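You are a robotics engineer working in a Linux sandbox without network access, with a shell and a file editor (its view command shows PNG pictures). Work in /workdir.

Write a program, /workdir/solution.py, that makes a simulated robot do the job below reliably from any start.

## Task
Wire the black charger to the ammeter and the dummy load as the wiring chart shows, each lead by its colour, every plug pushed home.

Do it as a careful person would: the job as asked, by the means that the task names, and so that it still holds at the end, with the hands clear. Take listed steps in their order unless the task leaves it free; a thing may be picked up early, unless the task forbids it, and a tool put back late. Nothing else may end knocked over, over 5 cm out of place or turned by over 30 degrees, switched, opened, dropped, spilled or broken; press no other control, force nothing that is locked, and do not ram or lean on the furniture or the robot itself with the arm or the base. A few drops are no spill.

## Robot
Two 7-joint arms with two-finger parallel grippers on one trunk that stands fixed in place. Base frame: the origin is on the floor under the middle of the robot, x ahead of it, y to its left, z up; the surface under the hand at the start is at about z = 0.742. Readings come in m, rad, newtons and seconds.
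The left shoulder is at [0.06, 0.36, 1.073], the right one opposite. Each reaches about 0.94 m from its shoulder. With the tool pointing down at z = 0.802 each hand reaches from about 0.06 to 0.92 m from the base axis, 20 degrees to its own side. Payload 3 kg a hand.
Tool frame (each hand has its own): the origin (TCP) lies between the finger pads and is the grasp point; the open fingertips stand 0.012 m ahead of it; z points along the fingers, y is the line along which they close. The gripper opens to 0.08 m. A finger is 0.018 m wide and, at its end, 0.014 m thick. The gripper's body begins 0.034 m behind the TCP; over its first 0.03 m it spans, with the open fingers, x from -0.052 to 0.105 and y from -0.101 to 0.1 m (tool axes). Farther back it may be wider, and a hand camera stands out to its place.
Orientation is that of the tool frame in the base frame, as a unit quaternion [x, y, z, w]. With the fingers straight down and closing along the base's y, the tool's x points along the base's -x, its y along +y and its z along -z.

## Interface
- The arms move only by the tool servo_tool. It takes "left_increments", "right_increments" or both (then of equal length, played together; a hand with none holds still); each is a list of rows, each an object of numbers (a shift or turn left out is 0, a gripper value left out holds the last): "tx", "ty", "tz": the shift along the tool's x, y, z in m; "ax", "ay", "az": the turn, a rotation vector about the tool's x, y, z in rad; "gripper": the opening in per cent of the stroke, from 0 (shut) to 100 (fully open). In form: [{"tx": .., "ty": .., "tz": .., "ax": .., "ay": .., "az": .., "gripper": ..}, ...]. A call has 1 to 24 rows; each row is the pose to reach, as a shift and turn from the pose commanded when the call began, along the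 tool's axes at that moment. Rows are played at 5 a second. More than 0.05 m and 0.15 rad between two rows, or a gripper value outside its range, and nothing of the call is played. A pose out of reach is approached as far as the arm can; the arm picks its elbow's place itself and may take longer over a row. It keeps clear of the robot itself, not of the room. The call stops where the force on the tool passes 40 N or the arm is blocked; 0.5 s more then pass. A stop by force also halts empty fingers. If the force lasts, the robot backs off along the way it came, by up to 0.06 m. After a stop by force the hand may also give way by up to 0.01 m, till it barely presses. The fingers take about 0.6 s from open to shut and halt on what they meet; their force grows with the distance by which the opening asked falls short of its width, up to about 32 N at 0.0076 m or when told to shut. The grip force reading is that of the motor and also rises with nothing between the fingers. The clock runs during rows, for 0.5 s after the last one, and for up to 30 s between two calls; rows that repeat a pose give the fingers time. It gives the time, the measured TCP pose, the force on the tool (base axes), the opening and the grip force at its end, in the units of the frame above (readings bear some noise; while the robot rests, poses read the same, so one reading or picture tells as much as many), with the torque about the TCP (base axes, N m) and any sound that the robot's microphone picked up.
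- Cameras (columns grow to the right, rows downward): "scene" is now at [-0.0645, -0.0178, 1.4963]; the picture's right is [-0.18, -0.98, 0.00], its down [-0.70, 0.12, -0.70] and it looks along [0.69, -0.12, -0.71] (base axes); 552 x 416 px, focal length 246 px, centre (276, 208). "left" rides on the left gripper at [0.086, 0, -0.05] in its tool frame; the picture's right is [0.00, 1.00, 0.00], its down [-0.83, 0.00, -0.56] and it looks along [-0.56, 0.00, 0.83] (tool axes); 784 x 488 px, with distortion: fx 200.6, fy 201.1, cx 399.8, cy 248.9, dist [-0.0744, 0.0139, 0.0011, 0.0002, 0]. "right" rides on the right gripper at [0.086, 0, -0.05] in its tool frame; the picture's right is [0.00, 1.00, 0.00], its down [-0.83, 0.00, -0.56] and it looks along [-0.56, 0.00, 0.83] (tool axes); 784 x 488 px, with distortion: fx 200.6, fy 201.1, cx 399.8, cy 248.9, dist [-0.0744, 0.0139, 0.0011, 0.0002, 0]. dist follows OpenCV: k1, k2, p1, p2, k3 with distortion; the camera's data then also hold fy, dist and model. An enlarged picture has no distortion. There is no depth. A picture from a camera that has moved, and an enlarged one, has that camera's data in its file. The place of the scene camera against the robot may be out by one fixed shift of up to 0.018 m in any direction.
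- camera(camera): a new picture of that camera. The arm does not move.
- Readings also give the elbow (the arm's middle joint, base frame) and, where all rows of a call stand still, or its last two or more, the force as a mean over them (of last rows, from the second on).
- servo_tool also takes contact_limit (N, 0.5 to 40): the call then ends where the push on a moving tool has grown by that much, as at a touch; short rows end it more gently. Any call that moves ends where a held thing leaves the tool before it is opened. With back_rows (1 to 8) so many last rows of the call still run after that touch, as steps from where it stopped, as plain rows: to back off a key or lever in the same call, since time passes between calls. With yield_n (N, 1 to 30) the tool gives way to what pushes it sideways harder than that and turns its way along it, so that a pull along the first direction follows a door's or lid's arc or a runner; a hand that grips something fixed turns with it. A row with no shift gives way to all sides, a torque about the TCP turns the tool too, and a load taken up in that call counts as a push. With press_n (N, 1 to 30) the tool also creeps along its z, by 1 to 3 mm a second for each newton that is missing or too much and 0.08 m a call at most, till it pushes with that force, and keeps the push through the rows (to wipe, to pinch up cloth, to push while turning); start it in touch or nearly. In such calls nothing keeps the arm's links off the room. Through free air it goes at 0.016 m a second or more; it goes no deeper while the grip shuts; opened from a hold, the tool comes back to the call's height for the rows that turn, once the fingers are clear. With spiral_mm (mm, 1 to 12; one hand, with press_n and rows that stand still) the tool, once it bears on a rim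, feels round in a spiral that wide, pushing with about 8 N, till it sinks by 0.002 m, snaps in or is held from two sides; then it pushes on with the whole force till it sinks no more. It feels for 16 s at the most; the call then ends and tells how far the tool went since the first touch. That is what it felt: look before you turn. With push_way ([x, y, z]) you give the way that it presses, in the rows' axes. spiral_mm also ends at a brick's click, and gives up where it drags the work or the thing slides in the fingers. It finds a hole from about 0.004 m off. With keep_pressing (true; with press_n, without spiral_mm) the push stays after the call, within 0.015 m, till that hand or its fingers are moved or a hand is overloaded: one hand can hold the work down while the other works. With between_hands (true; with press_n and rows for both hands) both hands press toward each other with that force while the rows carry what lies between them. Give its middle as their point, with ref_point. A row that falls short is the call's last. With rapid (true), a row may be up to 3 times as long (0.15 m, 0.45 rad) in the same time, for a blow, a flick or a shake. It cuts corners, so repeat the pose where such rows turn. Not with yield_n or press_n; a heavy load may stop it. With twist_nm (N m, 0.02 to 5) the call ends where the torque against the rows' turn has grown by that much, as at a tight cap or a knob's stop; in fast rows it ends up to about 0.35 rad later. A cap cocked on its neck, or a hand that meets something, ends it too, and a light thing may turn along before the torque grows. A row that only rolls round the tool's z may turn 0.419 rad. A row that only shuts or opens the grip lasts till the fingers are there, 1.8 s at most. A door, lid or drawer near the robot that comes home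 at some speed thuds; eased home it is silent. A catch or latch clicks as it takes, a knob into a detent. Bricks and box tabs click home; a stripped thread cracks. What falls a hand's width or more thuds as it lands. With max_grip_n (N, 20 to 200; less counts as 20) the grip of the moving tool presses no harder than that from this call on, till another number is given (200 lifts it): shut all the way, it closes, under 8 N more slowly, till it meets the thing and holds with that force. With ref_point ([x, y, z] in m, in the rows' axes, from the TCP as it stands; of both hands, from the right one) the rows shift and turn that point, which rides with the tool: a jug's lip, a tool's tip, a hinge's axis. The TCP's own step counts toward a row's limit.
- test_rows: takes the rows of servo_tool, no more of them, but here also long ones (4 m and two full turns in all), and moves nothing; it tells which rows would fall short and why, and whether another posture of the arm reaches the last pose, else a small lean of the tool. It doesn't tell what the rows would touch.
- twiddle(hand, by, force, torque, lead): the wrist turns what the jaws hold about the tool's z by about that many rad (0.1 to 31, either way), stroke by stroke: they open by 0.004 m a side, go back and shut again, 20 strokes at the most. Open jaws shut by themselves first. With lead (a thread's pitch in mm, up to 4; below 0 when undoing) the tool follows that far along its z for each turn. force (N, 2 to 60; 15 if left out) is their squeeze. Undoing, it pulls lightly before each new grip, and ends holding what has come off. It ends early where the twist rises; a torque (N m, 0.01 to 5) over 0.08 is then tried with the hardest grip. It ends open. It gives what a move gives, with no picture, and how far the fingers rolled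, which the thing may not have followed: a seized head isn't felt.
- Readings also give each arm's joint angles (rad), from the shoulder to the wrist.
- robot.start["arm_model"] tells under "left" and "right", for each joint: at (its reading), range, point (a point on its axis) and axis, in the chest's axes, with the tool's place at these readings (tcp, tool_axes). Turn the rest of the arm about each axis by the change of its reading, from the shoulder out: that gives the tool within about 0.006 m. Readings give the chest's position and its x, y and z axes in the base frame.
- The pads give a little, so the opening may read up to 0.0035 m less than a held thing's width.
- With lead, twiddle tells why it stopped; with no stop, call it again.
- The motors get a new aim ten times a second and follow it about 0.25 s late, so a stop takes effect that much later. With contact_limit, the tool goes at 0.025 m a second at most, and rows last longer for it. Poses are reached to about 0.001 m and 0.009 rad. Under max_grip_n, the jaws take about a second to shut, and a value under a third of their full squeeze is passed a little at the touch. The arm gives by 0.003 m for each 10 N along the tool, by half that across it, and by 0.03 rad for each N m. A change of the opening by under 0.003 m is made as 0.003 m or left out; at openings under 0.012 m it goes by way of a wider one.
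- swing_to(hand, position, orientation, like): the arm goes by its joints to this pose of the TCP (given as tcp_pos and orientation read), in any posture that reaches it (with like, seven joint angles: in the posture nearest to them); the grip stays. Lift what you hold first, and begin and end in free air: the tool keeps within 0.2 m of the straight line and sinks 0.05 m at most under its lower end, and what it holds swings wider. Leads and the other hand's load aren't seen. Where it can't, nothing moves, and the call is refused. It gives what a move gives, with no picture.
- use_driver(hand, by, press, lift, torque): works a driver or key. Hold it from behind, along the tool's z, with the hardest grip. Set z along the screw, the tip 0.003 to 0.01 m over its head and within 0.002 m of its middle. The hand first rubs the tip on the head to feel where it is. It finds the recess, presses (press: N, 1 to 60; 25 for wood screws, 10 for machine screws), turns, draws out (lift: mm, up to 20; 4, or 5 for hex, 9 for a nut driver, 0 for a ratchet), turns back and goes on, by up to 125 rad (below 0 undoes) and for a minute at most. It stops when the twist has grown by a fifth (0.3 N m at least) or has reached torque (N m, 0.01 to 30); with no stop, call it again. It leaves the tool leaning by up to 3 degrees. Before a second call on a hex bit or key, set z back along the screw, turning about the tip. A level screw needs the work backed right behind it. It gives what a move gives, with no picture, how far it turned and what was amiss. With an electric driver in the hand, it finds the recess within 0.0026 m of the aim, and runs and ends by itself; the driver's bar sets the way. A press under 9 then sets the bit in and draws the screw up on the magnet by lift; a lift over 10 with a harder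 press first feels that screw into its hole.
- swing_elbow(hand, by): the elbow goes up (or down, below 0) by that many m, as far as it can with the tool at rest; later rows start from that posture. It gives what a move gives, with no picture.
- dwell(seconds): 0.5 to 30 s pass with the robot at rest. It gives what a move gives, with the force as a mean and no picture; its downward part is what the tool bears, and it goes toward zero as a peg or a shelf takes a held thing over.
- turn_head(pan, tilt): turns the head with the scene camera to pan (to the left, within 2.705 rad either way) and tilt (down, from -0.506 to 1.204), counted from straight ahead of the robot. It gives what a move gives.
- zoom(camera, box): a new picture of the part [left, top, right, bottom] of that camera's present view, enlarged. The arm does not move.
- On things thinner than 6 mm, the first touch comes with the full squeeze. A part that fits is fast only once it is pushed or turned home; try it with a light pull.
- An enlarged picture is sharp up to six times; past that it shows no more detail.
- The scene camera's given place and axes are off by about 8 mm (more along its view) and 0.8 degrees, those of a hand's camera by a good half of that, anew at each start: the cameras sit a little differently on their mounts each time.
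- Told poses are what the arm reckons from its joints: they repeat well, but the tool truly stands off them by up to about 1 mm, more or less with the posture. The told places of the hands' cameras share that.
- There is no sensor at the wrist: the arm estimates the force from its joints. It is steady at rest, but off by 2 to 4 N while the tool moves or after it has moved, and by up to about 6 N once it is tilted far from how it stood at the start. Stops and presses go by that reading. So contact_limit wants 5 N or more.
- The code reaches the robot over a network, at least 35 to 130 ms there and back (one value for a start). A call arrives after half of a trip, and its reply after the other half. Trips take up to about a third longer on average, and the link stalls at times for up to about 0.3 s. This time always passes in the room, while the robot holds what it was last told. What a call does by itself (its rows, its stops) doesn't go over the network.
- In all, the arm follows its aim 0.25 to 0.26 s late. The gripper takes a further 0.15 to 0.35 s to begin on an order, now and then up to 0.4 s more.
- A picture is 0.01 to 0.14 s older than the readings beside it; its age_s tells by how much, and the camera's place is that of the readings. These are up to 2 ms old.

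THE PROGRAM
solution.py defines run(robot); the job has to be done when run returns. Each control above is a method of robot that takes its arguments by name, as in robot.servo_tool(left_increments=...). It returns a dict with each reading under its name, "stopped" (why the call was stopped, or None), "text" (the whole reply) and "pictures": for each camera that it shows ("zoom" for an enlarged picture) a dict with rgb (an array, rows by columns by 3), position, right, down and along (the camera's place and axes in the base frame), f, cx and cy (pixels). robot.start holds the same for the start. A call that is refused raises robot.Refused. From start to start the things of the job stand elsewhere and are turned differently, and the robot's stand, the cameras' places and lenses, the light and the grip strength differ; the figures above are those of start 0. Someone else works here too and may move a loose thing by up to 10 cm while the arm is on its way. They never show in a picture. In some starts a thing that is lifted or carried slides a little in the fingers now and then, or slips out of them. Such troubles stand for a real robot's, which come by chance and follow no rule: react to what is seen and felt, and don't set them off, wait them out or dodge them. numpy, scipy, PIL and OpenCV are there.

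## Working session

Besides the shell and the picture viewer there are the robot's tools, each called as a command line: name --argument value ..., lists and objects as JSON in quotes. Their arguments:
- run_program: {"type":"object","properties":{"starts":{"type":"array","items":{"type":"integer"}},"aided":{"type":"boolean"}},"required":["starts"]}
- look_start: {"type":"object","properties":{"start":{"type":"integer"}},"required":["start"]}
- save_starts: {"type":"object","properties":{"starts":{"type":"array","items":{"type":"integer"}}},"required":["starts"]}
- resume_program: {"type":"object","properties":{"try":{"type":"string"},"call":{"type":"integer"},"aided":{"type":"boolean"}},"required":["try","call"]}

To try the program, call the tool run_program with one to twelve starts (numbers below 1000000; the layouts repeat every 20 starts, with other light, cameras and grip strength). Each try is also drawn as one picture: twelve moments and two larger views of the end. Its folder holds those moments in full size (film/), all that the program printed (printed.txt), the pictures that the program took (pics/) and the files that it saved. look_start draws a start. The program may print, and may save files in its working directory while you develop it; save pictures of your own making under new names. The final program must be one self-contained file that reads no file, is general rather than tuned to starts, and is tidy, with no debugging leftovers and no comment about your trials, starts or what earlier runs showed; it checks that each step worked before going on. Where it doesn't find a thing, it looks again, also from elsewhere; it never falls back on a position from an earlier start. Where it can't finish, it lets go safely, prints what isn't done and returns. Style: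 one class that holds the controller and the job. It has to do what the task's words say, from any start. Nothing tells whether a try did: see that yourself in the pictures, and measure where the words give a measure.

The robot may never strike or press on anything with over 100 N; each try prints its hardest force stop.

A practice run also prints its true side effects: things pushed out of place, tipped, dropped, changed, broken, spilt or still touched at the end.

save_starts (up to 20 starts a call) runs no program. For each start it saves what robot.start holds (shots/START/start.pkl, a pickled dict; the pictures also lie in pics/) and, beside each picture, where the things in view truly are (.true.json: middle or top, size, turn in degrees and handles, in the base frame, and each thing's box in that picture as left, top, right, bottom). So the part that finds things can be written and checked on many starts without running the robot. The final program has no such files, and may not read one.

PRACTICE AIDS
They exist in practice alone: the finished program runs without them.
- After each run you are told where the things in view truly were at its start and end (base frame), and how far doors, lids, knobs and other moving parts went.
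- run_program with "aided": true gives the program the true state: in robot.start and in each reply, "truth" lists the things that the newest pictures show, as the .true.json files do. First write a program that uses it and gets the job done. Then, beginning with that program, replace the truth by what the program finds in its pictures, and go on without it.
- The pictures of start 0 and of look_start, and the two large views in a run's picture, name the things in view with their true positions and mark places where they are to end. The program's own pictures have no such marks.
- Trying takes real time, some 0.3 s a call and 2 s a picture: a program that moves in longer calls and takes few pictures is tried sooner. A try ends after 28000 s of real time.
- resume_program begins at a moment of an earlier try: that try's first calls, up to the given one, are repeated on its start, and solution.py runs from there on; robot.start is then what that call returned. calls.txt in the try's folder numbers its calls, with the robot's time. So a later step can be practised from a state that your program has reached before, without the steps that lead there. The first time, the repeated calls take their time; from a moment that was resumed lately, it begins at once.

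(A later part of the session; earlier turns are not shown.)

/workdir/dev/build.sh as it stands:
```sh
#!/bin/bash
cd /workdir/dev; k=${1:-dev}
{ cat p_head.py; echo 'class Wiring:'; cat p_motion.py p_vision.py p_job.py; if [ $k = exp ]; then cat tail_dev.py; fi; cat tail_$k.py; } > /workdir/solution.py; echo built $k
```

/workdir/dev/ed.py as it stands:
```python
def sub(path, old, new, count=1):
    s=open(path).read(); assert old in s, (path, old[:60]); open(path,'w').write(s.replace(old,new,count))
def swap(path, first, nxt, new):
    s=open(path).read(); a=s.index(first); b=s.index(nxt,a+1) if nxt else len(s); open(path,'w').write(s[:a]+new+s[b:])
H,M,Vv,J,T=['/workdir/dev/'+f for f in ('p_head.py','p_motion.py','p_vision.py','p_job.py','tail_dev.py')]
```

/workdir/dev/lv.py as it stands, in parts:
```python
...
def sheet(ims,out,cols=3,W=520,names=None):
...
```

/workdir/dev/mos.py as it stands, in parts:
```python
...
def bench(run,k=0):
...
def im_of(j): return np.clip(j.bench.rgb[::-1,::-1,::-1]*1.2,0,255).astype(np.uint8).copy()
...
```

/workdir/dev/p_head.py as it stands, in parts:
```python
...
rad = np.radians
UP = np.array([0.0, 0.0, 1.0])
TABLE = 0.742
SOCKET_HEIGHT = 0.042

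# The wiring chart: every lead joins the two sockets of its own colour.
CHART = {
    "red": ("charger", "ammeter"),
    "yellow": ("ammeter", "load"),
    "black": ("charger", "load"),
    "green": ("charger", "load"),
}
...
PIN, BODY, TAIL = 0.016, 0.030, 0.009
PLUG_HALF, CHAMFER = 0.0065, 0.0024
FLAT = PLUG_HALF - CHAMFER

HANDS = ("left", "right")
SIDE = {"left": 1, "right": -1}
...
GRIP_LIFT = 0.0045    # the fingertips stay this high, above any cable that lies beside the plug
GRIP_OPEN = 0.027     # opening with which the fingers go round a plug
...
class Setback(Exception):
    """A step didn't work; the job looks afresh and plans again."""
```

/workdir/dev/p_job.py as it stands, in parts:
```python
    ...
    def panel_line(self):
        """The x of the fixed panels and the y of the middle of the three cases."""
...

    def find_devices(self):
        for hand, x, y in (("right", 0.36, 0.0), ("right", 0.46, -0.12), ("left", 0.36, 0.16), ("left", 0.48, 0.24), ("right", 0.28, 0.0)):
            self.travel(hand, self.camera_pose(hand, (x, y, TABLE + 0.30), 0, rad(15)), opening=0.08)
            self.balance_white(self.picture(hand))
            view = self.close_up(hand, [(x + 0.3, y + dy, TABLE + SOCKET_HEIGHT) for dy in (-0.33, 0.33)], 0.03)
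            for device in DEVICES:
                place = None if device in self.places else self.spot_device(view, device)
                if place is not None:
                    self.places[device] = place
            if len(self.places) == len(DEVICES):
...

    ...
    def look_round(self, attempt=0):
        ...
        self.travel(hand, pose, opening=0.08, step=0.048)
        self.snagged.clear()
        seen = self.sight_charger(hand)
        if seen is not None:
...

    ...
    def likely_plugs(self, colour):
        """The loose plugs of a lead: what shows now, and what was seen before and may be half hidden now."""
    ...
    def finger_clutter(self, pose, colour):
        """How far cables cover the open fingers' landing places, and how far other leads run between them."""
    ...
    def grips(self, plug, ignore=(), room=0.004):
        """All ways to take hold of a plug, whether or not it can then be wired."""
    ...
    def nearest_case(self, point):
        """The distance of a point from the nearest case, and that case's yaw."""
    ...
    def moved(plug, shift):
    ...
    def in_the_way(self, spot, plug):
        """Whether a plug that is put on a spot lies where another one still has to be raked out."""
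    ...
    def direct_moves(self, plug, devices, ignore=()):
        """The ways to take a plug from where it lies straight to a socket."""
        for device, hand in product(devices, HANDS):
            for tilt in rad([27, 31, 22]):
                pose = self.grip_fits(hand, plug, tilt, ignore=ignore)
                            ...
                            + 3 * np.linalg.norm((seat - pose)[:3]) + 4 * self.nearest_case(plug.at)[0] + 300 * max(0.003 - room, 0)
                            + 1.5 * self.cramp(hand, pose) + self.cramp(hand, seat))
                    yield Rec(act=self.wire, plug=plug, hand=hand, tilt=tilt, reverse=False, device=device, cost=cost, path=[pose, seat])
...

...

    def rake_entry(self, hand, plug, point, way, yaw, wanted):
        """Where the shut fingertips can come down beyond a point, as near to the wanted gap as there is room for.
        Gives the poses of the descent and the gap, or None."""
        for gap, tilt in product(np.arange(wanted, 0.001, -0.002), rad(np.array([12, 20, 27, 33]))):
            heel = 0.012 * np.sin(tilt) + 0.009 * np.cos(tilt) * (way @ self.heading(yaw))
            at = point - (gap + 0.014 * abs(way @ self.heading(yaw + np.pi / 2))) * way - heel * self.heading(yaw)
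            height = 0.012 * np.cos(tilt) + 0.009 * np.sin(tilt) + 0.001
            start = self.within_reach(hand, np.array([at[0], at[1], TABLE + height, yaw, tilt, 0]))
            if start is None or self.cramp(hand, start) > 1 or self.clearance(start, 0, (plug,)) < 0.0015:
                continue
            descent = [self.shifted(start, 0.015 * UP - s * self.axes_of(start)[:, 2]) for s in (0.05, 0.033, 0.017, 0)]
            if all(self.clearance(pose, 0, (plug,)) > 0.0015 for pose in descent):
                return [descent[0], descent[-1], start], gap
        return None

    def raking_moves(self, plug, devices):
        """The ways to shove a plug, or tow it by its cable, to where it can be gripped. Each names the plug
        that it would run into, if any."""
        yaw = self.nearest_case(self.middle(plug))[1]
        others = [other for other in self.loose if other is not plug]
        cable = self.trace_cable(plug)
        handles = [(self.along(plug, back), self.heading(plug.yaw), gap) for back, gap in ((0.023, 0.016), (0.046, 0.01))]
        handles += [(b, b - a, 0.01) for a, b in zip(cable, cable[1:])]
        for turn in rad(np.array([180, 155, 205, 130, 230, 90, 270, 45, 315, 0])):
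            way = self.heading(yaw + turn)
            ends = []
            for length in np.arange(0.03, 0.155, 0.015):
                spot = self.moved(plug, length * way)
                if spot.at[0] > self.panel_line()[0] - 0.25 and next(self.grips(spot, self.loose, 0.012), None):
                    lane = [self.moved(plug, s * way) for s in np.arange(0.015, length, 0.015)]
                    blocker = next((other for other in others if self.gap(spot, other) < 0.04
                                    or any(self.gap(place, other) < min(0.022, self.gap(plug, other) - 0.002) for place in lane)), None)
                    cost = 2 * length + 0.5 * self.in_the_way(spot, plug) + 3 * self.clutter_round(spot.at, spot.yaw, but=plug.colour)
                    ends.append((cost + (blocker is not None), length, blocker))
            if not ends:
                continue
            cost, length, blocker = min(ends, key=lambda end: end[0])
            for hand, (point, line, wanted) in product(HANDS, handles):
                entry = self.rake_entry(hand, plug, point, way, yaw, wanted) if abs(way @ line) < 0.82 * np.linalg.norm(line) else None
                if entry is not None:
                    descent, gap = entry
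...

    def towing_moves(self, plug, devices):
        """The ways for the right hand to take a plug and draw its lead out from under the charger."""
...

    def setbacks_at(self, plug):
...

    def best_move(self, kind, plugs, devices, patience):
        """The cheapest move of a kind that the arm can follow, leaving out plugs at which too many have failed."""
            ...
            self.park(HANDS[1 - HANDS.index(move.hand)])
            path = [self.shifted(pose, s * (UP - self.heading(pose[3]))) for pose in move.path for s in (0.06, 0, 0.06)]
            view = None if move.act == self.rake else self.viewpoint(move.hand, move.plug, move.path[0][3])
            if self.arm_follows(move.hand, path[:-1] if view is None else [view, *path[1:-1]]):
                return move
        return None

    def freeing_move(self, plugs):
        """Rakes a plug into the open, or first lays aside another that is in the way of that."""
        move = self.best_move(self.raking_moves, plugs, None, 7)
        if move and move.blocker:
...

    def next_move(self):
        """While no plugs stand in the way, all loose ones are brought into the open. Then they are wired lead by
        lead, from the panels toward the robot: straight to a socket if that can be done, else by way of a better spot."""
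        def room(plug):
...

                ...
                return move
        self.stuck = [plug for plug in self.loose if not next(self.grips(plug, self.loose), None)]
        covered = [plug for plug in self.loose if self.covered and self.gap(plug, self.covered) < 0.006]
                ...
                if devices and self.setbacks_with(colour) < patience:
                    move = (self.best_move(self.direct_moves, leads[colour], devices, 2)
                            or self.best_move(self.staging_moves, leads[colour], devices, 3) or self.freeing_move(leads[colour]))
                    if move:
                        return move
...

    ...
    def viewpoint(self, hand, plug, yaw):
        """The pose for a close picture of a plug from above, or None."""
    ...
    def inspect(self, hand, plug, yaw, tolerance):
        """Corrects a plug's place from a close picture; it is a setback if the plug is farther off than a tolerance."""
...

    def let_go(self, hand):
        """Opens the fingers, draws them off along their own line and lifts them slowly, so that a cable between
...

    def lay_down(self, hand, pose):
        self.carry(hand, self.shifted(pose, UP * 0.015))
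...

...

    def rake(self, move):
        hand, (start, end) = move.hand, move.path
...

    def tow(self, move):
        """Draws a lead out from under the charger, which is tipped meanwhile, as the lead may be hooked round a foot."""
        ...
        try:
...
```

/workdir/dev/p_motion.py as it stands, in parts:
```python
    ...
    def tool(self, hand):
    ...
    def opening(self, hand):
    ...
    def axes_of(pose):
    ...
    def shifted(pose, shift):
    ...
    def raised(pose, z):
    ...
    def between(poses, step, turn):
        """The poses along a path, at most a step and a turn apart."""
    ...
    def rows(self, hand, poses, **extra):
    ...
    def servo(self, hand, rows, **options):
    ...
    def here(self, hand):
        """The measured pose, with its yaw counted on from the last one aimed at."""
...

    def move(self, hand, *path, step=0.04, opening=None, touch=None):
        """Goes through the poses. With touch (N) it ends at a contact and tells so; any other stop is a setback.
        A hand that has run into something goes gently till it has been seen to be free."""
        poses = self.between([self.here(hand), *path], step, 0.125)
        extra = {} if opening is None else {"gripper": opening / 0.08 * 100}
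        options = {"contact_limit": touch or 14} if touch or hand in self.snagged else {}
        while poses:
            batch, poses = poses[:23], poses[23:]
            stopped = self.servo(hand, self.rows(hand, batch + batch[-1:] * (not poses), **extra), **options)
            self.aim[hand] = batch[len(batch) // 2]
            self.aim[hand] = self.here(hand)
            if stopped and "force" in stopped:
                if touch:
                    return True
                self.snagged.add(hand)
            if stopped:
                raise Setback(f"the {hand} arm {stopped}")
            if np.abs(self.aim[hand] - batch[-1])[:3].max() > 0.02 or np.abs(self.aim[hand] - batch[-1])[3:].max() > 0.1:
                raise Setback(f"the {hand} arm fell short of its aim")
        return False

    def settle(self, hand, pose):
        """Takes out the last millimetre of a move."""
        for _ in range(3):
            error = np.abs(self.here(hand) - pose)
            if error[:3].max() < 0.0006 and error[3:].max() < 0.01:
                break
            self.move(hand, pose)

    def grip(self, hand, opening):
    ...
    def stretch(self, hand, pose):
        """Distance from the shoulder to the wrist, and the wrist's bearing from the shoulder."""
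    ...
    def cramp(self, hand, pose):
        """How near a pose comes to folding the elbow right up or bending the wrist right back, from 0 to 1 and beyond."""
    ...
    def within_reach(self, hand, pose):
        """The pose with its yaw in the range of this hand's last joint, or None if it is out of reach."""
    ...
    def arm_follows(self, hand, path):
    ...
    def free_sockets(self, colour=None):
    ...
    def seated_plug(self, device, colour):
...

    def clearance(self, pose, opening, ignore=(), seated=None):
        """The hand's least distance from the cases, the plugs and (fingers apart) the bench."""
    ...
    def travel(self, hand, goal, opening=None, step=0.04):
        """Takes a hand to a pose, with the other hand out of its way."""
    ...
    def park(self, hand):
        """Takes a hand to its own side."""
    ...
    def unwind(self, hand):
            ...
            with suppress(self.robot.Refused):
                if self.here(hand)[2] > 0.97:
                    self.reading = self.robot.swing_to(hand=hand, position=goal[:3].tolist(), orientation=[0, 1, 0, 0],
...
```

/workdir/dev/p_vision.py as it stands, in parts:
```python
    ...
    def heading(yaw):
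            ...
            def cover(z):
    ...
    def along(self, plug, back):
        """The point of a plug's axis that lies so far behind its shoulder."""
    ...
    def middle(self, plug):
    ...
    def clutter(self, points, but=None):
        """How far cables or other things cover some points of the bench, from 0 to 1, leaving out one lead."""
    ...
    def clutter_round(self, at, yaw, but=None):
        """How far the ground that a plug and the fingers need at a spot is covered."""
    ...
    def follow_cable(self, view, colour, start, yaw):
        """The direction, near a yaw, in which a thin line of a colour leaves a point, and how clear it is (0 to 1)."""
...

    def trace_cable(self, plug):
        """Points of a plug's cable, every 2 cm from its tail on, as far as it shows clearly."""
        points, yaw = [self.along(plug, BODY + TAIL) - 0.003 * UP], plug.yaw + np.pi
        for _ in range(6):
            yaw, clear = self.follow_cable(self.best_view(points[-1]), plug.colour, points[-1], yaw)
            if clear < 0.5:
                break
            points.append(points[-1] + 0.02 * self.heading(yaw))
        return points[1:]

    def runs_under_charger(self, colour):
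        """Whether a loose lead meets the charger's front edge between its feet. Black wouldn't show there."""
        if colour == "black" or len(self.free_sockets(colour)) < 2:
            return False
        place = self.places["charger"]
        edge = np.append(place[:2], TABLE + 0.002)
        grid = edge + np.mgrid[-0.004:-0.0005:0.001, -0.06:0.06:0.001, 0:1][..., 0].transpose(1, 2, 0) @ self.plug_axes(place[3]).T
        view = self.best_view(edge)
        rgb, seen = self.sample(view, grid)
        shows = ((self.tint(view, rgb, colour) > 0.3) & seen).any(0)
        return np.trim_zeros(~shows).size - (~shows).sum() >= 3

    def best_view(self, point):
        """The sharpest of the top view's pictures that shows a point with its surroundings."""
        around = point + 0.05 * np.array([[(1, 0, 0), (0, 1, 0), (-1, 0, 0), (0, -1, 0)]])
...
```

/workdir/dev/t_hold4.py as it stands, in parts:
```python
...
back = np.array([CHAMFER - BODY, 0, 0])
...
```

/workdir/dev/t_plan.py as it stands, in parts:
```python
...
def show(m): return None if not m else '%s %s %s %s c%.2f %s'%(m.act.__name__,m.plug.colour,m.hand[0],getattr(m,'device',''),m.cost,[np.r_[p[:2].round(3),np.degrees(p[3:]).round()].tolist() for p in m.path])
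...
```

```bash
cd /workdir/dev; mkdir -p bak && cp p_*.py bak/; python3 - <<'E'
from ed import *
sub(H,'''SOCKET_HEIGHT = 0.042
''','''SOCKET_HEIGHT = 0.042
APRON = 0.30  # the bench reaches this far in front of the fixed panels
''')
sub(H,'''FLAT = PLUG_HALF - CHAMFER
''','''FLAT = PLUG_HALF - CHAMFER
CABLE_LENGTH = 0.53
''')
swap(M,'    def move(self, hand','    def settle(','''    def move(self, hand, *path, step=0.04, opening=None, touch=None):
        """Goes through the poses. With touch (N) it ends at a contact and tells so; any other stop is a setback.
        A hand that may be caught in a lead goes gently till it is beyond the leads' reach."""
        poses = self.between([self.here(hand), *path], step, 0.125)
        extra = {} if opening is None else {"gripper": opening / 0.08 * 100}
        while poses:
            wary = hand in self.snagged and not touch
            count = next((k + 1 for k, pose in enumerate(poses[:23]) if wary and self.beyond_leads(pose, 0.01)), 23)
            batch, poses = poses[:count], poses[count:]
            options = {"contact_limit": touch or 12} if touch or wary else {}
            stopped = self.servo(hand, self.rows(hand, batch + batch[-1:] * (not poses), **extra), **options)
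            self.aim[hand] = batch[len(batch) // 2]
            self.aim[hand] = self.here(hand)
            if self.felt_force():
                if touch:
                    return True
                self.snagged.add(hand)
            if stopped:
                raise Setback(f"the {hand} arm {stopped}")
            if self.beyond_leads(self.aim[hand]):
                self.snagged.discard(hand)
            if np.abs(self.aim[hand] - batch[-1])[:3].max() > 0.02 or np.abs(self.aim[hand] - batch[-1])[3:].max() > 0.1:
                raise Setback(f"the {hand} arm fell short of its aim")
        return False

    def felt_force(self):
        return "force" in (self.reading["stopped"] or "")

''')
sub(M,'''    def clearance(self, pose''','''    def beyond_leads(self, pose, margin=0.0):
        """Whether the fingers are so far off that no lead with both its plugs in can still hang on them."""
        tails = [[self.along(self.seated_plug(device, colour), BODY + TAIL) for device in devices]
                 for colour, devices in CHART.items() if not self.free_sockets(colour)]
        return pose[2] > TABLE + 0.19 and all(np.linalg.norm(pose[:3] - pair, axis=1).sum() > CABLE_LENGTH + margin for pair in tails)

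    def clearance(self, pose''')
sub(M,"if self.here(hand)[2] > 0.97:","if self.here(hand)[2] > 0.97 and not self.felt_force():")
sub(J,"        self.snagged.clear()\n","")
swap(Vv,'    def trace_cable(','    def runs_under_charger(','''    def trace_cable(self, plug):
        """Points of a plug's cable, every 2 cm from its tail on, as far as it shows clearly. Where the plug
        itself is unclear, the cable is sought all round it."""
        def trace(yaw):
            points = [self.middle(plug) + (BODY / 2 + TAIL) * self.heading(yaw) - 0.003 * UP]
            for _ in range(7):
                yaw, clear = self.follow_cable(self.best_view(points[-1]), plug.colour, points[-1], yaw)
                if clear < 0.5:
                    break
                points.append(points[-1] + 0.02 * self.heading(yaw))
            return points[1:]

        return max((trace(plug.yaw + rad(turn)) for turn in ((180, 145, 215, 0, 35, -35) if plug.doubt > 0.25 else (180,))), key=len)

    def edge_crossing(self, colour):
        """A point at which a cable lies just inside the bench's front edge, and its yaw there; or None."""
        edge = np.array([self.panel_line()[0] - APRON, self.bench.corner[1], TABLE + 0.002])
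        row = int((edge[0] + 0.015 - self.bench.corner[0]) * 1000)
        shown = cv2.blur(self.bench.cover[colour][row:row + 3], (5, 3))[1]
        start = edge + [0.015, shown.argmax() / 1000, 0]
        yaw, clear = self.follow_cable(self.best_view(start), colour, start, 0.0)
        return (start + 0.012 * self.heading(yaw), yaw) if min(shown.max(), clear) > 0.5 else None

''')
swap(J,'    def rake_entry(','    def towing_moves(','''    def rake_entry(self, hand, plug, point, way, yaw, wanted):
        """Where the shut fingertips can come down beyond a point, as near to the wanted gap as there is room for.
        Gives the poses of the descent and the gap, or None."""
        for gap, tilt in product(np.arange(wanted, 0.001, -0.002), rad(np.array([12, 20, 27, 33]))):
            heel = 0.012 * np.sin(tilt) + 0.009 * np.cos(tilt) * (way @ self.heading(yaw))
            at = point - (gap + 0.014 * abs(way @ self.heading(yaw + np.pi / 2))) * way - heel * self.heading(yaw)
            height = 0.012 * np.cos(tilt) + 0.009 * np.sin(tilt) + 0.001
            start = self.within_reach(hand, np.array([at[0], at[1], TABLE + height, yaw, tilt, 0]))
            if start is None or self.cramp(hand, start) > 1 or self.clearance(start, 0, (plug,)) < 0.0015:
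                continue
            descent = [self.shifted(start, 0.015 * UP - s * self.axes_of(start)[:, 2]) for s in (0.05, 0.033, 0.017, 0)]
            if all(self.clearance(pose, 0, (plug,)) > 0.0015 for pose in descent):
                return [descent[0], descent[-1], start], gap
        return None

    def rakes(self, plug, cable, way, yaw):
        """The ways to set the shut fingers behind a plug or its cable, so as to shove it along a way."""
        handles = [(self.along(plug, back), self.heading(plug.yaw), gap) for back, gap in ((0.023, 0.016), (0.046, 0.01))]
        handles += [(b, b - a, 0.01) for a, b in zip(cable[:5], cable[1:])]
        for hand, (point, line, wanted) in product(HANDS, handles):
            entry = self.rake_entry(hand, plug, point, way, yaw, wanted) if abs(way @ line) < 0.82 * np.linalg.norm(line) else None
            if entry is not None:
                descent, gap = entry
                slack = max(np.linalg.norm(point - plug.at) - 0.03, 0)
                ground = descent[-1][:3] + np.mgrid[-0.008:0.009:0.002, -0.014:0.015:0.002, 0:1].reshape(3, -1).T
                yield Rec(act=self.rake, hand=hand, descent=descent, idle=gap - 0.5 * wanted + 0.6 * slack,
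                          cost=3 * slack + 0.6 * (1 - gap / wanted) + self.clutter(ground))

    def pinches(self, colour, point, yaw):
        """The ways to bring the open fingers down round a cable that lies on the bench."""
        for hand, tilt, _, pose in self.grips(Rec(at=point + BODY / 2 * self.heading(yaw), yaw=yaw)):
            yield Rec(act=self.draw, hand=hand, descent=[self.shifted(pose, z * UP) for z in (0.045, 0.012, 0.0005 - GRIP_LIFT)],
                      idle=0, cost=4 * self.finger_clutter(pose, colour) + 0.3 * abs(tilt) + 0.3 * self.cramp(hand, pose))

    def best_shift(self, plug, way):
        """How far a plug is best moved along a way to be gripped there: the cost, the length, and the plug that
        it would run into, if any. None if no length will do."""
        others = [other for other in self.loose if other is not plug]
        shifts = []
        for length in np.arange(0.03, 0.155, 0.015):
            spot = self.moved(plug, length * way)
            if self.from_edge(spot.at) > 0.05 and next(self.grips(spot, self.loose, 0.012), None):
                lane = [self.moved(plug, s * way) for s in np.arange(0.015, length, 0.015)]
                blocker = next((other for other in others if self.gap(spot, other) < 0.04
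                                or any(self.gap(place, other) < min(0.022, self.gap(plug, other) - 0.002) for place in lane)), None)
                cost = 2 * length + 0.5 * self.in_the_way(spot, plug) + 3 * self.clutter_round(spot.at, spot.yaw, but=plug.colour)
                shifts.append((cost + (blocker is not None), length, blocker))
        return min(shifts, key=lambda shift: shift[0], default=None)

    def shifting_moves(self, plug, devices):
        """The ways to shove a plug, or draw it by its cable, to where it can be gripped."""
        yaw = self.nearest_case(self.middle(plug))[1]
        others = [self.middle(other) for other in self.loose if other is not plug]
        cable = self.trace_cable(plug)
        pinches = [((a + b) / 2 - plug.at, pinch) for a, b in zip(cable, cable[1:])
                   for pinch in self.pinches(plug.colour, (a + b) / 2, np.arctan2(*(a - b)[1::-1]))]
        for turn in rad(np.array([180, 155, 205, 130, 230, 90, 270, 45, 315, 0])):
            way = self.heading(yaw + turn)
            shift = self.best_shift(plug, way)
            if shift is None:
                continue
            cost, length, blocker = shift
            pulls = [Rec(**dict(vars(pinch), cost=pinch.cost + 0.1 + 3 * np.linalg.norm(np.cross(line, way))))
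                     for line, pinch in pinches if line @ way > 0.4 * np.linalg.norm(line)]
            for move in [*self.rakes(plug, cable, way, yaw), *pulls]:
                hand, start = move.hand, move.descent[-1]
                end = self.shifted(start, (move.idle + length) * way)
                lane = self.between([start, end], 0.015, 1)
                if (self.from_edge(end) > 0.04 and self.within_reach(hand, end) is not None and self.cramp(hand, end) < 1
                        and all(self.clearance(pose, 0, self.loose) > 0.0015 for pose in lane)):
                    sweeps_plug = any(np.linalg.norm((pose[:3] - other)[:2]) < 0.03 for pose in lane for other in others)
                    swept = np.linspace(start[:3], end[:3], 80)[:, None] + np.outer([-0.012, 0, 0.012], np.cross(UP, way))
                    move.plug, move.path, move.blocker = plug, [start, end], blocker
                    move.cost += (cost + 0.15 * abs(turn - np.pi) + 0.5 * sweeps_plug + self.stretch(hand, start)[0] + plug.doubt
                                  + 40 * (move.idle + length) * self.clutter(swept, but=plug.colour)
                                  + 0.25 * self.setbacks_at(plug) * self.random.random())
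                    yield move

    def fetching_moves(self, plug, devices):
        """The ways to lift a lead whose free end hangs over the bench's edge and lay it back. The plug is its seated end."""
        crossing = self.edge_crossing(plug.colour)
        tail = self.along(plug, BODY + TAIL)
        for move in self.pinches(plug.colour, *crossing) if crossing else ():
            start = move.descent[-1]
            length = np.linalg.norm(start[:3] - tail)
            high = np.array([*(tail + length * np.array([-0.1, 0, 0.85])), *start[3:]])
            for side in (-1, 1):
                down = self.raised(self.shifted(high, length * np.array([-0.3, 0.55 * side, 0])), TABLE + 0.025)
                if self.within_reach(move.hand, down) is not None and self.cramp(move.hand, down) < 1 and self.clearance(down, 0) > 0.01:
                    yield Rec(act=self.draw, plug=plug, hand=move.hand, descent=move.descent,
                              path=[start, self.raised(start, TABLE + 0.12), high, self.raised(down, TABLE + 0.12), down],
                              cost=move.cost + 4 * self.clutter_round(down[:3], down[3]) + self.stretch(move.hand, high)[0])

''')
sub(J,'''    def find_devices(self):''','''    def from_edge(self, point):
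        return point[0] - self.panel_line()[0] + APRON

    def find_devices(self):''')
sub(J,'''        for device, hand in product(devices, HANDS):
            for tilt in rad([27, 31, 22]):''','''        twins = [self.from_edge(other.at) for other in self.loose if other.colour == plug.colour and other is not plug]
        twin_may_fall = 20 * max(0.07 - min(twins, default=1), 0)
        for device, hand in product(devices, HANDS):
            for tilt in rad([27, 31, 22]):''')
sub(J,"+ 1.5 * self.cramp(hand, pose) + self.cramp(hand, seat))","+ 1.5 * self.cramp(hand, pose) + self.cramp(hand, seat) + twin_may_fall)")
sub(J,'''            path = [self.shifted(pose, s * (UP - self.heading(pose[3]))) for pose in move.path for s in (0.06, 0, 0.06)]
            view = None if move.act == self.rake else''','''            path = [self.shifted(pose, s * (UP - self.heading(pose[3]))) for pose in move.path for s in (0.06, 0, 0.06)]
            if move.act == self.draw:
                path = [*move.descent, *move.path[1:], None]
            view = None if move.act in (self.rake, self.draw) else''')
sub(J,'''"""Rakes a plug into the open, or first lays aside another that is in the way of that."""
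        move = self.best_move(self.raking_moves''','''"""Shifts a plug into the open, or first lays aside another that is in the way of that."""
        move = self.best_move(self.shifting_moves''')
sub(J,'''        self.stuck = [plug for plug in self.loose if not next''','''        for device, colour in sorted(self.seated):
            if self.free_sockets(colour) and not any(plug.colour == colour and plug.doubt < 0.4 for plug in self.loose):
                move = self.best_move(self.fetching_moves, [self.seated_plug(device, colour)], None, 3)
                if move:
                    return move
        self.stuck = [plug for plug in self.loose if not next''')
swap(J,'    def let_go(self','    def lay_down(','''    def lift_clear(self, hand, opening):
        """Lifts a hand slowly, so that cables slide off the fingers. While one holds on, the hand goes down
        again and tries it turned."""
        self.snagged.add(hand)
        low = self.here(hand)
        with suppress(Setback):
            for turn, width in ((0, opening), (70, 0.06), (-70, 0)):
                if turn:
                    self.move(hand, np.array([low[0] - 0.03, low[1], TABLE + 0.135, low[3] + rad(turn), 0, 0]), step=0.02, touch=14)
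                if not self.move(hand, self.raised(self.here(hand), max(low[2], TABLE + 0.2)), step=0.02, opening=width, touch=10):
                    return

    def let_go(self, hand):
        """Opens the fingers, draws them off along their own line and lifts them."""
        self.grip(hand, 0.022)
        clear = self.shifted(self.here(hand), -0.035 * self.tool(hand)[1][:, 2])
        with suppress(Setback):
            self.move(hand, clear, self.shifted(clear, [-0.015, 0, 0.03]), step=0.018, touch=12)
        self.lift_clear(hand, 0.06)

''')
swap(J,'    def rake(self','    def tow(self','''    def reach_down(self, move, opening):
        """Brings the fingertips down to the bench for shifting a plug; tells whether they met something on the way."""
        hand, plug, (above, near, start) = move.hand, move.plug, move.descent
        self.watcher = hand
        unsure = any(plug is other for other in self.loose) and plug.doubt > 0.35 and not plug.sure and not self.setbacks_at(plug)
        self.failures.append((plug.colour, plug.at))
        if unsure:
            self.inspect(hand, plug, start[3], 0.005)
        self.travel(hand, above, opening=opening)
        if self.move(hand, near, step=0.006, touch=8):
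            self.move(hand, above, step=0.015)
            raise Setback(f"something is in the way of the fingers at the {plug.colour} lead")
        self.settle(hand, near)
        return self.move(hand, start, step=0.003, touch=6) and self.here(hand)[2] > start[2] + 0.002

    def rake(self, move):
        hand, (start, end) = move.hand, move.path
        way = (end - start)[:3] / np.linalg.norm((end - start)[:3])
        if self.reach_down(move, 0):
            further = self.shifted(start, 0.01 * way)
            self.move(hand, self.raised(further, self.here(hand)[2] + 0.001), step=0.005, touch=12)
            self.move(hand, further, step=0.003, touch=6)
        self.move(hand, self.raised(end, max(end[2], self.here(hand)[2] + 0.0005)), step=0.005, touch=12)
        self.move(hand, self.shifted(self.here(hand), 0.003 * UP - 0.025 * way), step=0.01, touch=8)
        self.lift_clear(hand, 0)

    def draw(self, move):
        """Pinches a cable and draws it along a path, as far as it follows easily."""
        hand = move.hand
        self.reach_down(move, GRIP_OPEN)
        if self.grip(hand, 0) or not 0.001 < self.opening(hand) < 0.0055:
            raise Setback(f"the fingers didn't close on the {move.plug.colour} cable")
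        self.move(hand, self.shifted(self.here(hand), 0.005 * UP), step=0.005)
        for pose in move.path[1:]:
            self.move(hand, self.shifted(pose, 0.005 * UP), step=0.01, touch=7)
        self.let_go(hand)

''')
E
sed -i 's/raking_moves/shifting_moves/' t_*.py; ./build.sh dev; cat t_plan.py
```

```text
built dev
from t_find import *
def show(m): return None if not m else '%s %s %s %s c%.2f %s'%(m.act.__name__,m.plug.colour,m.hand[0],getattr(m,'device',''),m.cost,[np.r_[p[:2].round(3),np.degrees(p[3:]).round()].tolist() for p in m.path])
if __name__=='__main__':
  ims=[]
  for a in sys.argv[1:]:
    r,_,k=a.partition(':'); j,d=old(V(r,'%03d_*'%int(k))[0]) if r<'011' else bench(r,int(k or 0))
    j.loose=[p for c in CHART if j.free_sockets(c) for p in j.likely_plugs(c)]; j.park=lambda h:None; j.arm_follows=lambda h,p:True
    t=time.time(); m=j.next_move(); print(a,'stuck',[(p.colour[0],round(float(j.nearest_case(j.middle(p))[0]),3)) for p in j.stuck],'obs',[s for s in j.free_sockets() if j.obstructs(s)],show(m),'%.1fs'%(time.time()-t))
```

```bash
cd /workdir/dev; python3 - <<'E'
from ed import *
swap(J,'    def best_move(','    def freeing_move(','''    def trial_path(self, move):
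        """The poses that the arm has to reach for a move."""
        if move.act in (self.rake, self.draw):
            return [*move.descent, *move.path[1:]]
        path = [self.shifted(pose, s * (UP - self.heading(pose[3]))) for pose in move.path for s in (0.06, 0, 0.06)]
        view = self.viewpoint(move.hand, move.plug, move.path[0][3])
        return [path[0] if view is None else view, *path[1:-1]]

    def best_move(self, kind, plugs, devices, patience):
        """The cheapest move of a kind that the arm can follow, leaving out plugs at which too many have failed."""
        moves = [move for plug in plugs if self.setbacks_at(plug) < patience for move in kind(plug, devices)]
        for move in sorted(moves, key=lambda m: m.cost + 0.3 * self.setbacks_at(m.plug))[:8]:
            self.park(HANDS[1 - HANDS.index(move.hand)])
            if self.arm_follows(move.hand, self.trial_path(move)):
                return move
        return None

''')
E
./build.sh dev; cat > t_shift.py <<'E'
from t_plan import *
# t_shift.py run:k:colour ... best shifting move drawn
ims=[];names=[]
for a in sys.argv[1:]:
    r,k,c=a.split(':'); j,d=bench(r,int(k)); j.park=lambda h:None; j.arm_follows=lambda h,p:True
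    j.loose=[p for c_ in CHART if j.free_sockets(c_) for p in j.likely_plugs(c_)]; t=time.time()
    if c=='n': m=j.next_move()
    else: m=j.freeing_move([p for p in j.loose if p.colour[0]==c])
    print(a,show(m),'%.1fs'%(time.time()-t)); im=im_of(j)
    if m:
        P=[px(j,p[:3]) for p in m.path]
        for u,v in zip(P,P[1:]): cv2.arrowedLine(im,u,v,(255,0,255) if m.act.__name__=='draw' else (255,255,0),2)
        if m.act.__name__ in('draw','rake') and hasattr(m.plug,'doubt'):
            for q in j.trace_cable(m.plug): cv2.circle(im,px(j,q),2,(255,255,255),-1)
    ims.append(im[90:520,130:870].copy()); names.append(a)
sheet(ims,'/workdir/pics/s.png',3,600,names)
E
python3 t_shift.py 027_start14:10:g 027_start16:20:r 027_start16:2:r 027_start18:9:n 027_start16:7:y 027_start18:1:n 027_start18:2:n 027_start14:1:n 027_start18:8:n
```

```text
built dev
027_start14:10:g rake green r  c0.60 [[0.465, 0.007, 14.0, 12.0, 0.0], [0.429, -0.002, 14.0, 12.0, 0.0]] 0.6s
027_start16:20:r rake red r  c1.75 [[0.451, -0.143, -0.0, 12.0, 0.0], [0.451, -0.25, -0.0, 12.0, 0.0]] 1.4s
027_start16:2:r draw red r  c1.35 [[0.447, -0.176, 44.0, 8.0, 0.0], [0.446, -0.236, 44.0, 8.0, 0.0]] 1.5s
027_start18:9:n draw red l  c0.57 [[0.284, 0.07, -171.0, 8.0, 0.0], [0.284, 0.07, -171.0, 8.0, 0.0], [0.518, 0.109, -171.0, 8.0, 0.0], [0.439, 0.255, -171.0, 8.0, 0.0], [0.439, 0.255, -171.0, 8.0, 0.0]] 0.0s
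027_start16:7:y rake yellow r  c0.95 [[0.532, -0.211, -0.0, 12.0, 0.0], [0.498, -0.195, -0.0, 12.0, 0.0]] 0.9s
027_start18:1:n rake black r  c0.61 [[0.484, -0.188, 0.0, 12.0, 0.0], [0.449, -0.205, 0.0, 12.0, 0.0]] 0.6s
027_start18:2:n rake yellow l  c0.85 [[0.519, 0.132, -1.0, 12.0, 0.0], [0.471, 0.075, -1.0, 12.0, 0.0]] 0.5s
027_start14:1:n rake black r  c0.73 [[0.61, -0.094, -0.0, 12.0, 0.0], [0.557, -0.094, -0.0, 12.0, 0.0]] 0.8s
027_start18:8:n wire red r charger c4.20 [[0.391, -0.128, 60.0, 22.0, 0.0], [0.564, 0.112, -2.0, 22.0, -18.0]] 0.1s
```

View /workdir/pics/s.png

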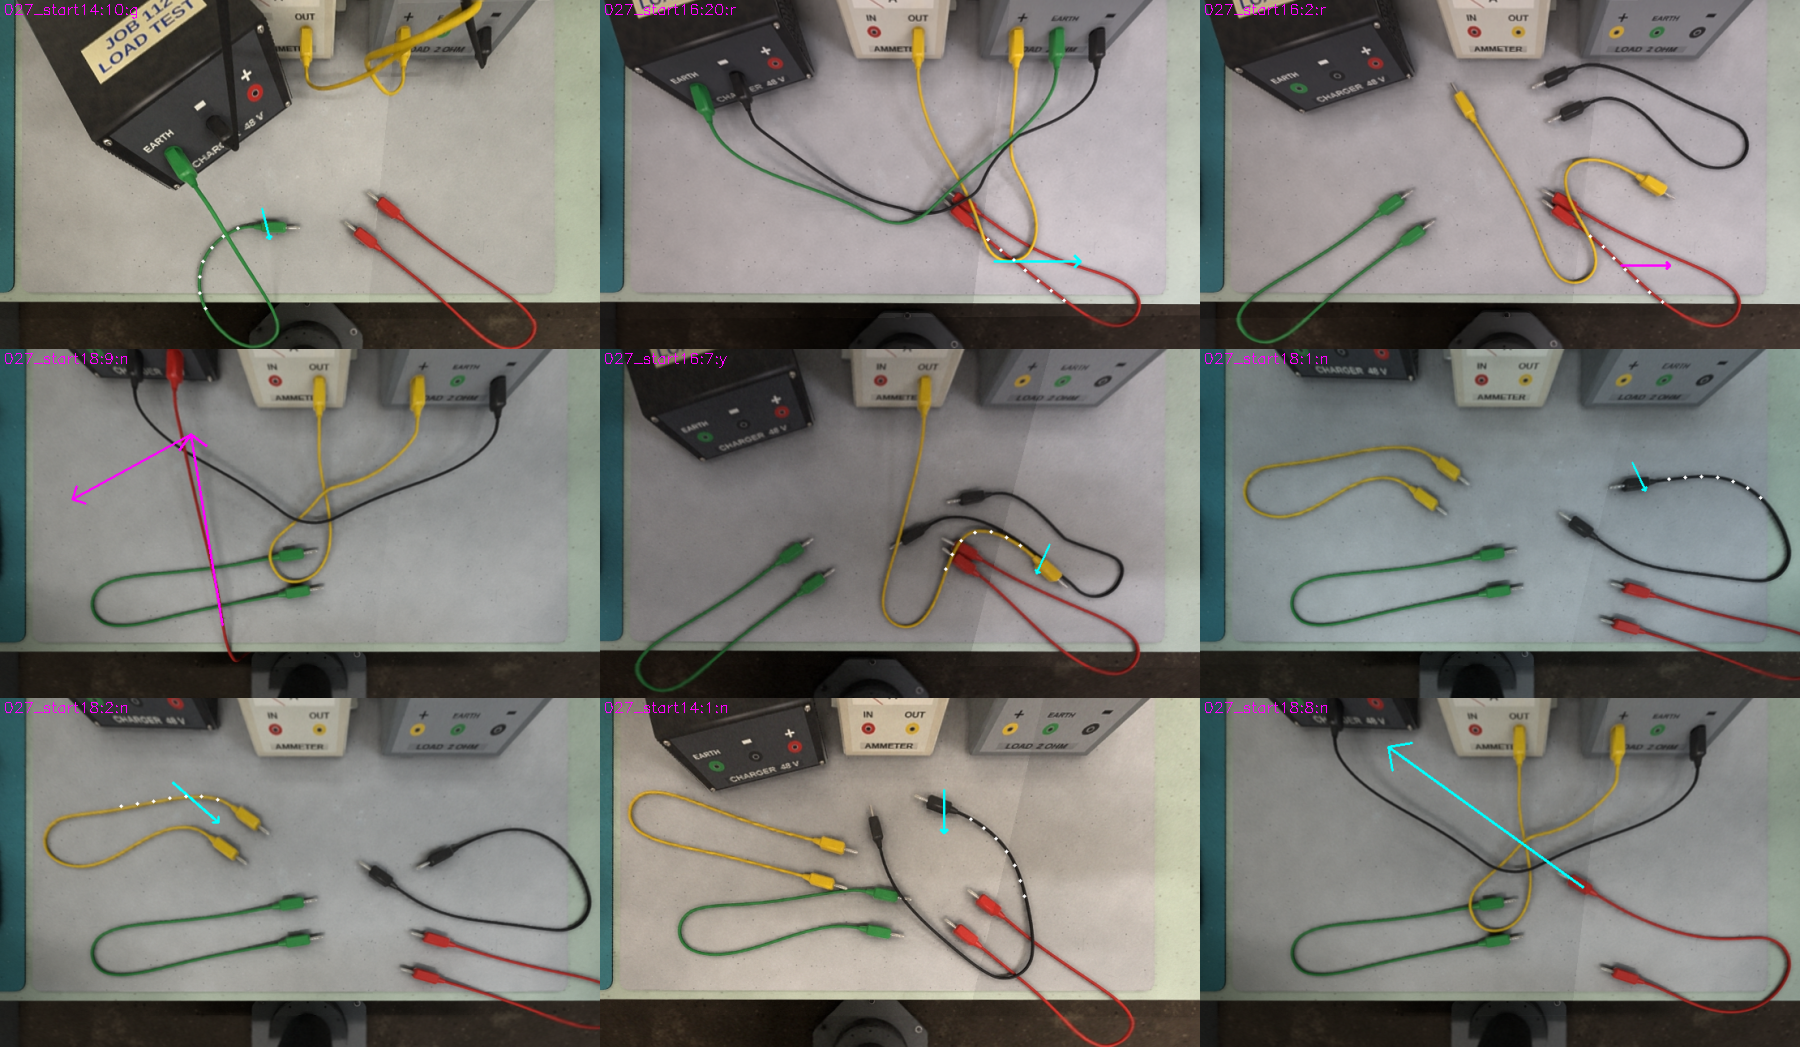

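```bash
cd /workdir/dev; python3 - <<'E'
from ed import *
sub(J,'''        twins = [self.from_edge(other.at) for other in self.loose if other.colour == plug.colour and other is not plug]
        twin_may_fall = 20 * max(0.07 - min(twins, default=1), 0)
''','')
sub(J," + twin_may_fall)",")")
sub(J,'''                    move = (self.best_move(self.direct_moves, leads[colour], devices, 2)
                            or self.best_move(self.staging_moves, leads[colour], devices, 3) or self.freeing_move(leads[colour]))
''','''                    at_edge = [plug for plug in leads[colour] if self.from_edge(self.middle(plug)) < 0.055]
                    move = self.gripping_move(at_edge, devices) or self.gripping_move(leads[colour], devices) or self.freeing_move(leads[colour])
''')
sub(J,'''    def freeing_move(''','''    def gripping_move(self, plugs, devices):
        """Takes a plug straight to a socket if that can be done, else to a better spot."""
        return self.best_move(self.direct_moves, plugs, devices, 2) or self.best_move(self.staging_moves, plugs, devices, 3)

    def freeing_move(''')
sub(J,'''lead, from the panels toward the robot: straight to a socket if that can be done, else by way of a better spot."""''','''lead, from the panels toward the robot. A plug at the bench's edge goes before its twin, which would pull it off."""''')
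sub(J,"if (self.from_edge(end) > 0.04 and","if (self.from_edge(end) > (0.04 if move.act == self.rake else -0.02) and")
E
./build.sh dev; python3 t_shift.py 027_start14:9:g 027_start16:20:r 027_start16:2:r 027_start18:8:n 027_start13:4:n 027_start13:5:n; grep -n "other leads" -B2 -A3 ../runs/027_start13/printed.txt | cut -c1-160; for r in 14 16 18; do grep -n ' camera' ../runs/027_start$r/calls.txt | awk '{print $1"@"$2}' | cut -d: -f2 | tr '\n' ' '; echo; done
```

```text
built dev
027_start14:9:g rake green r  c1.20 [[0.503, -0.033, -0.0, 12.0, 0.0], [0.45, 0.031, -0.0, 12.0, 0.0]] 1.0s
027_start16:20:r draw red r  c1.51 [[0.432, -0.191, 50.0, 8.0, 0.0], [0.432, -0.251, 50.0, 8.0, 0.0]] 1.8s
027_start16:2:r draw red r  c1.35 [[0.447, -0.176, 44.0, 8.0, 0.0], [0.446, -0.236, 44.0, 8.0, 0.0]] 1.8s
027_start18:8:n relay red l  c0.44 [[0.282, -0.178, -108.0, 8.0, 0.0], [0.323, -0.119, -158.0, 8.0, 0.0]] 0.3s
027_start13:4:n draw black r  c1.28 [[0.559, -0.186, 52.0, 8.0, 0.0], [0.559, -0.336, 52.0, 8.0, 0.0]] 0.7s
027_start13:5:n wire yellow r ammeter c0.47 [[0.591, 0.065, -10.0, 27.0, 0.0], [0.633, 0.001, -0.0, 27.0, 0.0]] 0.6s
67-[ 611.4] MOVE wire black right charger c3.97 [[0.53, 0.012, 84.0, 27.0, 0.0], [0.689, 0.185, 9.0, 27.0, -6.0]] v73 stuck  8s
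68-[ 616.7]   landing -0.040 clutter 0.44
69:Trying again: other leads lie over the black plug
70-[ 622.6] look 0 b(0.532,0.034,83|0.18 e1) g(0.403,0.012,-75|0.06 e2) g(0.455,0.026,-67|0.11 e2) []
71-[ 629.0] MOVE rake black left  c1.03 [[0.549, -0.01, -0.0, 12.0, 0.0], [0.515, 0.031, -0.0, 12.0, 0.0]] v78 stuck  6s
72-[ 647.6] look 0 b(0.502,0.067,93|0.20 e2) g(0.459,0.028,-67|0.08 e1) g(0.403,0.011,-75|0.08 e1) []
--
91-[ 787.1] MOVE wire green right charger c3.32 [[0.461, 0.048, -35.0, 27.0, 0.0], [0.683, 0.225, 9.0, 27.0, 12.0]] v95 stuck  3s
92-[ 792.4]   landing -0.015 clutter 0.27
93:Trying again: other leads lie over the green plug
94-[ 796.3] look 0 g(0.478,0.036,-35|0.22 e1) []
95-[ 801.9] MOVE rake green left  c0.59 [[0.485, 0.058, -0.0, 12.0, 0.0], [0.437, 0.036, -0.0, 12.0, 0.0]] v100 stuck  4s
96-[ 819.4] look 0 g(0.444,-0.004,-52|0.06 e1) []
3@6.1 6@8.6 8@11.6 10@15.3 12@18.1 14@21.7 17@29.0 19@32.1 21@35.9 23@38.7 25@42.3 30@45.1 51@97.8 63@122.7 92@183.0 121@245.1 149@306.4 168@350.3 195@407.4 229@473.8 237@487.2 249@519.2 258@550.0 271@575.9 283@597.2 288@602.5 293@607.1 304@626.5 309@632.1 314@637.6 322@648.7 327@653.7 332@658.9 340@669.6 345@675.0 350@680.4 355@685.2 364@700.4 369@705.2 374@710.1 383@726.1 388@731.2 393@736.8 398@741.4 403@746.7 408@751.0 413@756.5 
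3@5.7 6@8.3 8@11.3 10@15.2 12@18.0 14@21.5 17@28.9 19@32.0 21@35.9 23@38.8 25@42.5 30@45.6 41@67.3 78@168.1 90@193.7 104@221.8 118@244.8 143@296.4 151@313.9 165@341.6 174@362.7 189@392.5 209@442.0 235@494.1 265@552.6 278@574.5 305@633.6 333@690.8 342@707.4 350@719.0 369@763.1 396@826.5 404@837.4 412@847.9 420@858.9 428@869.9 436@880.5 444@891.2 452@902.2 457@906.9 462@912.2 467@917.0 475@927.1 483@936.9 488@941.4 493@946.9 498@951.5 506@962.2 514@972.5 522@982.8 530@993.8 538@1004.2 547@1020.1 556@1035.3 561@1039.9 566@1045.3 571@1050.0 579@1060.9 587@1071.0 596@1087.4 605@1103.2 610@1107.8 615@1113.5 620@1118.0 625@1122.9 630@1127.0 635@1131.7 
3@5.2 6@7.7 8@10.7 10@14.3 12@17.1 14@20.7 17@27.6 19@30.7 21@34.5 23@37.3 25@41.0 30@43.7 50@95.1 62@118.6 74@143.1 102@201.4 120@245.2 150@311.2 180@378.5 208@442.8 236@505.6 265@571.5 292@632.9 296@636.7 300@640.9 304@644.6 312@660.1 316@663.9 320@668.5 324@672.1 332@687.5 336@691.4 340@695.6 344@699.5 348@703.3 352@706.9 356@710.8 
```

View /workdir/pics/s.png

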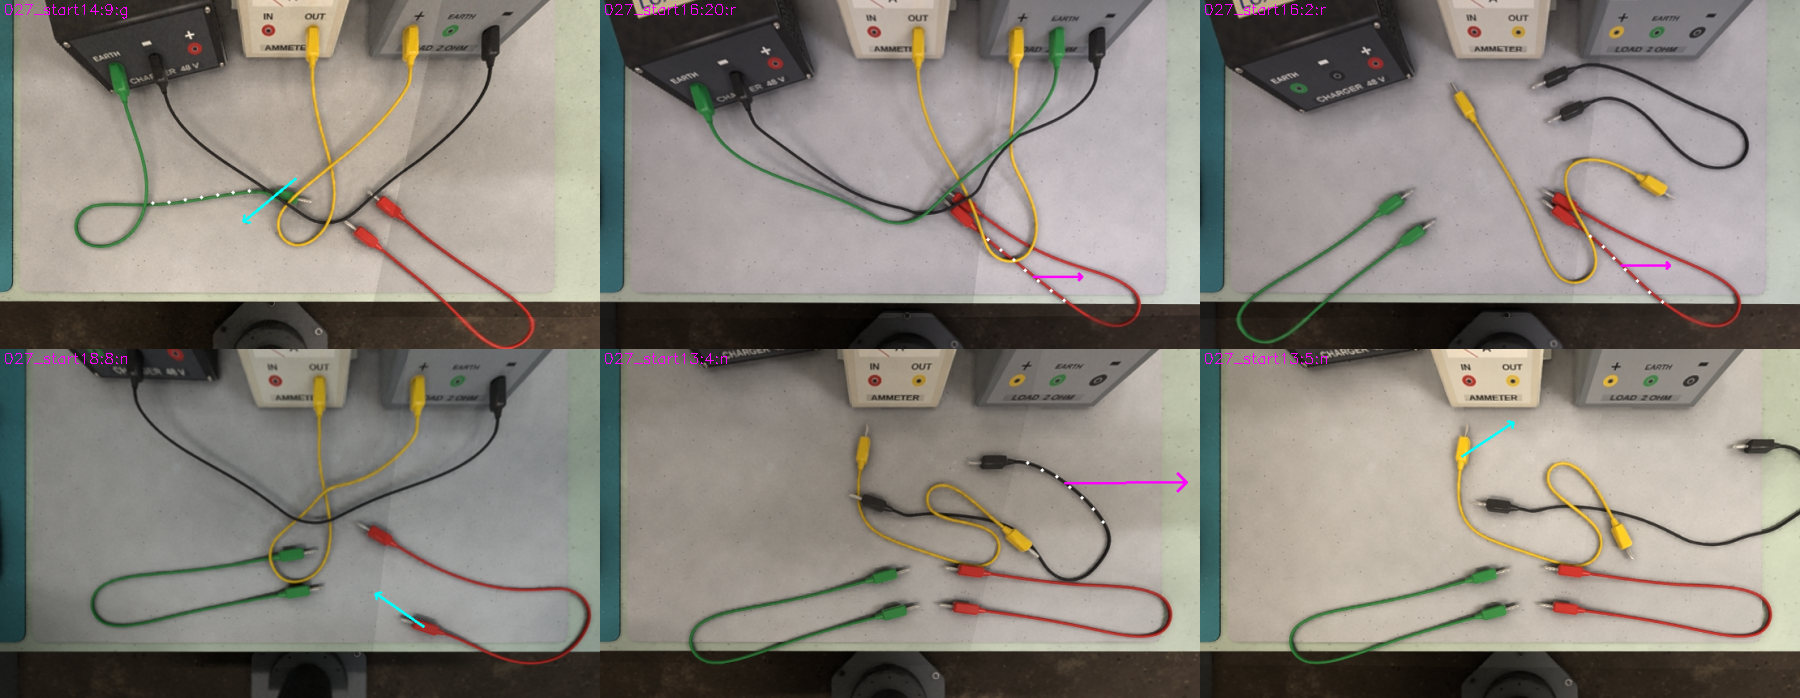

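```bash
cd /workdir/dev; cat > t_x.py <<'E'
from t_plan import *
j,d=bench('027_start14',9); j.park=lambda h:None; j.arm_follows=lambda h,p:True
j.loose=[p for c_ in CHART if j.free_sockets(c_) for p in j.likely_plugs(c_)]
p=[p for p in j.loose if p.colour=='green'][0]
M=sorted(j.shifting_moves(p,None),key=lambda m:m.cost)
for m in M[:4]+[m for m in M if m.act==j.draw][:4]: print(show(m))
yaw=j.nearest_case(j.middle(p))[1]
for t in (180,130,90,45): print(t,j.best_shift(p,j.heading(yaw+rad(t))))
c=j.trace_cable(p)
for a,b in zip(c,c[1:]): print([(m.hand,round(m.cost,2)) for m in j.pinches('green',(a+b)/2,np.arctan2(*(a-b)[1::-1]))])
E
python3 t_x.py
```

```text
rake green r  c1.20 [[0.503, -0.033, -0.0, 12.0, 0.0], [0.45, 0.031, -0.0, 12.0, 0.0]]
rake green l  c1.25 [[0.503, -0.033, -0.0, 12.0, 0.0], [0.45, 0.031, -0.0, 12.0, 0.0]]
draw green l  c1.26 [[0.473, 0.134, -86.0, 8.0, 0.0], [0.474, 0.224, -86.0, 8.0, 0.0]]
rake green r  c1.26 [[0.503, -0.006, -0.0, 12.0, 0.0], [0.446, 0.063, -0.0, 12.0, 0.0]]
draw green l  c1.26 [[0.473, 0.134, -86.0, 8.0, 0.0], [0.474, 0.224, -86.0, 8.0, 0.0]]
draw green l  c1.32 [[0.484, 0.055, -80.0, 8.0, 0.0], [0.436, 0.112, -80.0, 8.0, 0.0]]
draw green l  c1.34 [[0.477, 0.098, -80.0, 25.0, 0.0], [0.478, 0.188, -80.0, 25.0, 0.0]]
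draw green l  c1.34 [[0.481, 0.074, -83.0, 8.0, 0.0], [0.433, 0.132, -83.0, 8.0, 0.0]]
180 (np.float64(0.3560325346670144), np.float64(0.06), None)
130 (np.float64(0.15), np.float64(0.075), None)
90 (np.float64(0.18915750926667516), np.float64(0.09), None)
45 (np.float64(0.29814584604986427), np.float64(0.045), None)
[('left', np.float64(0.48)), ('left', np.float64(0.51)), ('left', np.float64(0.69)), ('right', np.float64(0.54)), ('right', np.float64(0.76)), ('right', np.float64(0.5))]
[('left', np.float64(0.04)), ('left', np.float64(0.13)), ('left', np.float64(0.12)), ('right', np.float64(0.05)), ('right', np.float64(0.16)), ('right', np.float64(0.1))]
[('left', np.float64(0.04)), ('left', np.float64(0.13)), ('left', np.float64(0.1)), ('right', np.float64(0.04)), ('right', np.float64(0.13)), ('right', np.float64(0.1))]
[('left', np.float64(0.04)), ('left', np.float64(0.14)), ('left', np.float64(0.1)), ('right', np.float64(0.04)), ('right', np.float64(0.13)), ('right', np.float64(0.1))]
[('left', np.float64(0.04)), ('left', np.float64(0.1)), ('right', np.float64(0.04)), ('right', np.float64(0.13))]
[('left', np.float64(0.04)), ('left', np.float64(0.28)), ('left', np.float64(0.1)), ('right', np.float64(0.04)), ('right', np.float64(0.13)), ('right', np.float64(0.18))]
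```

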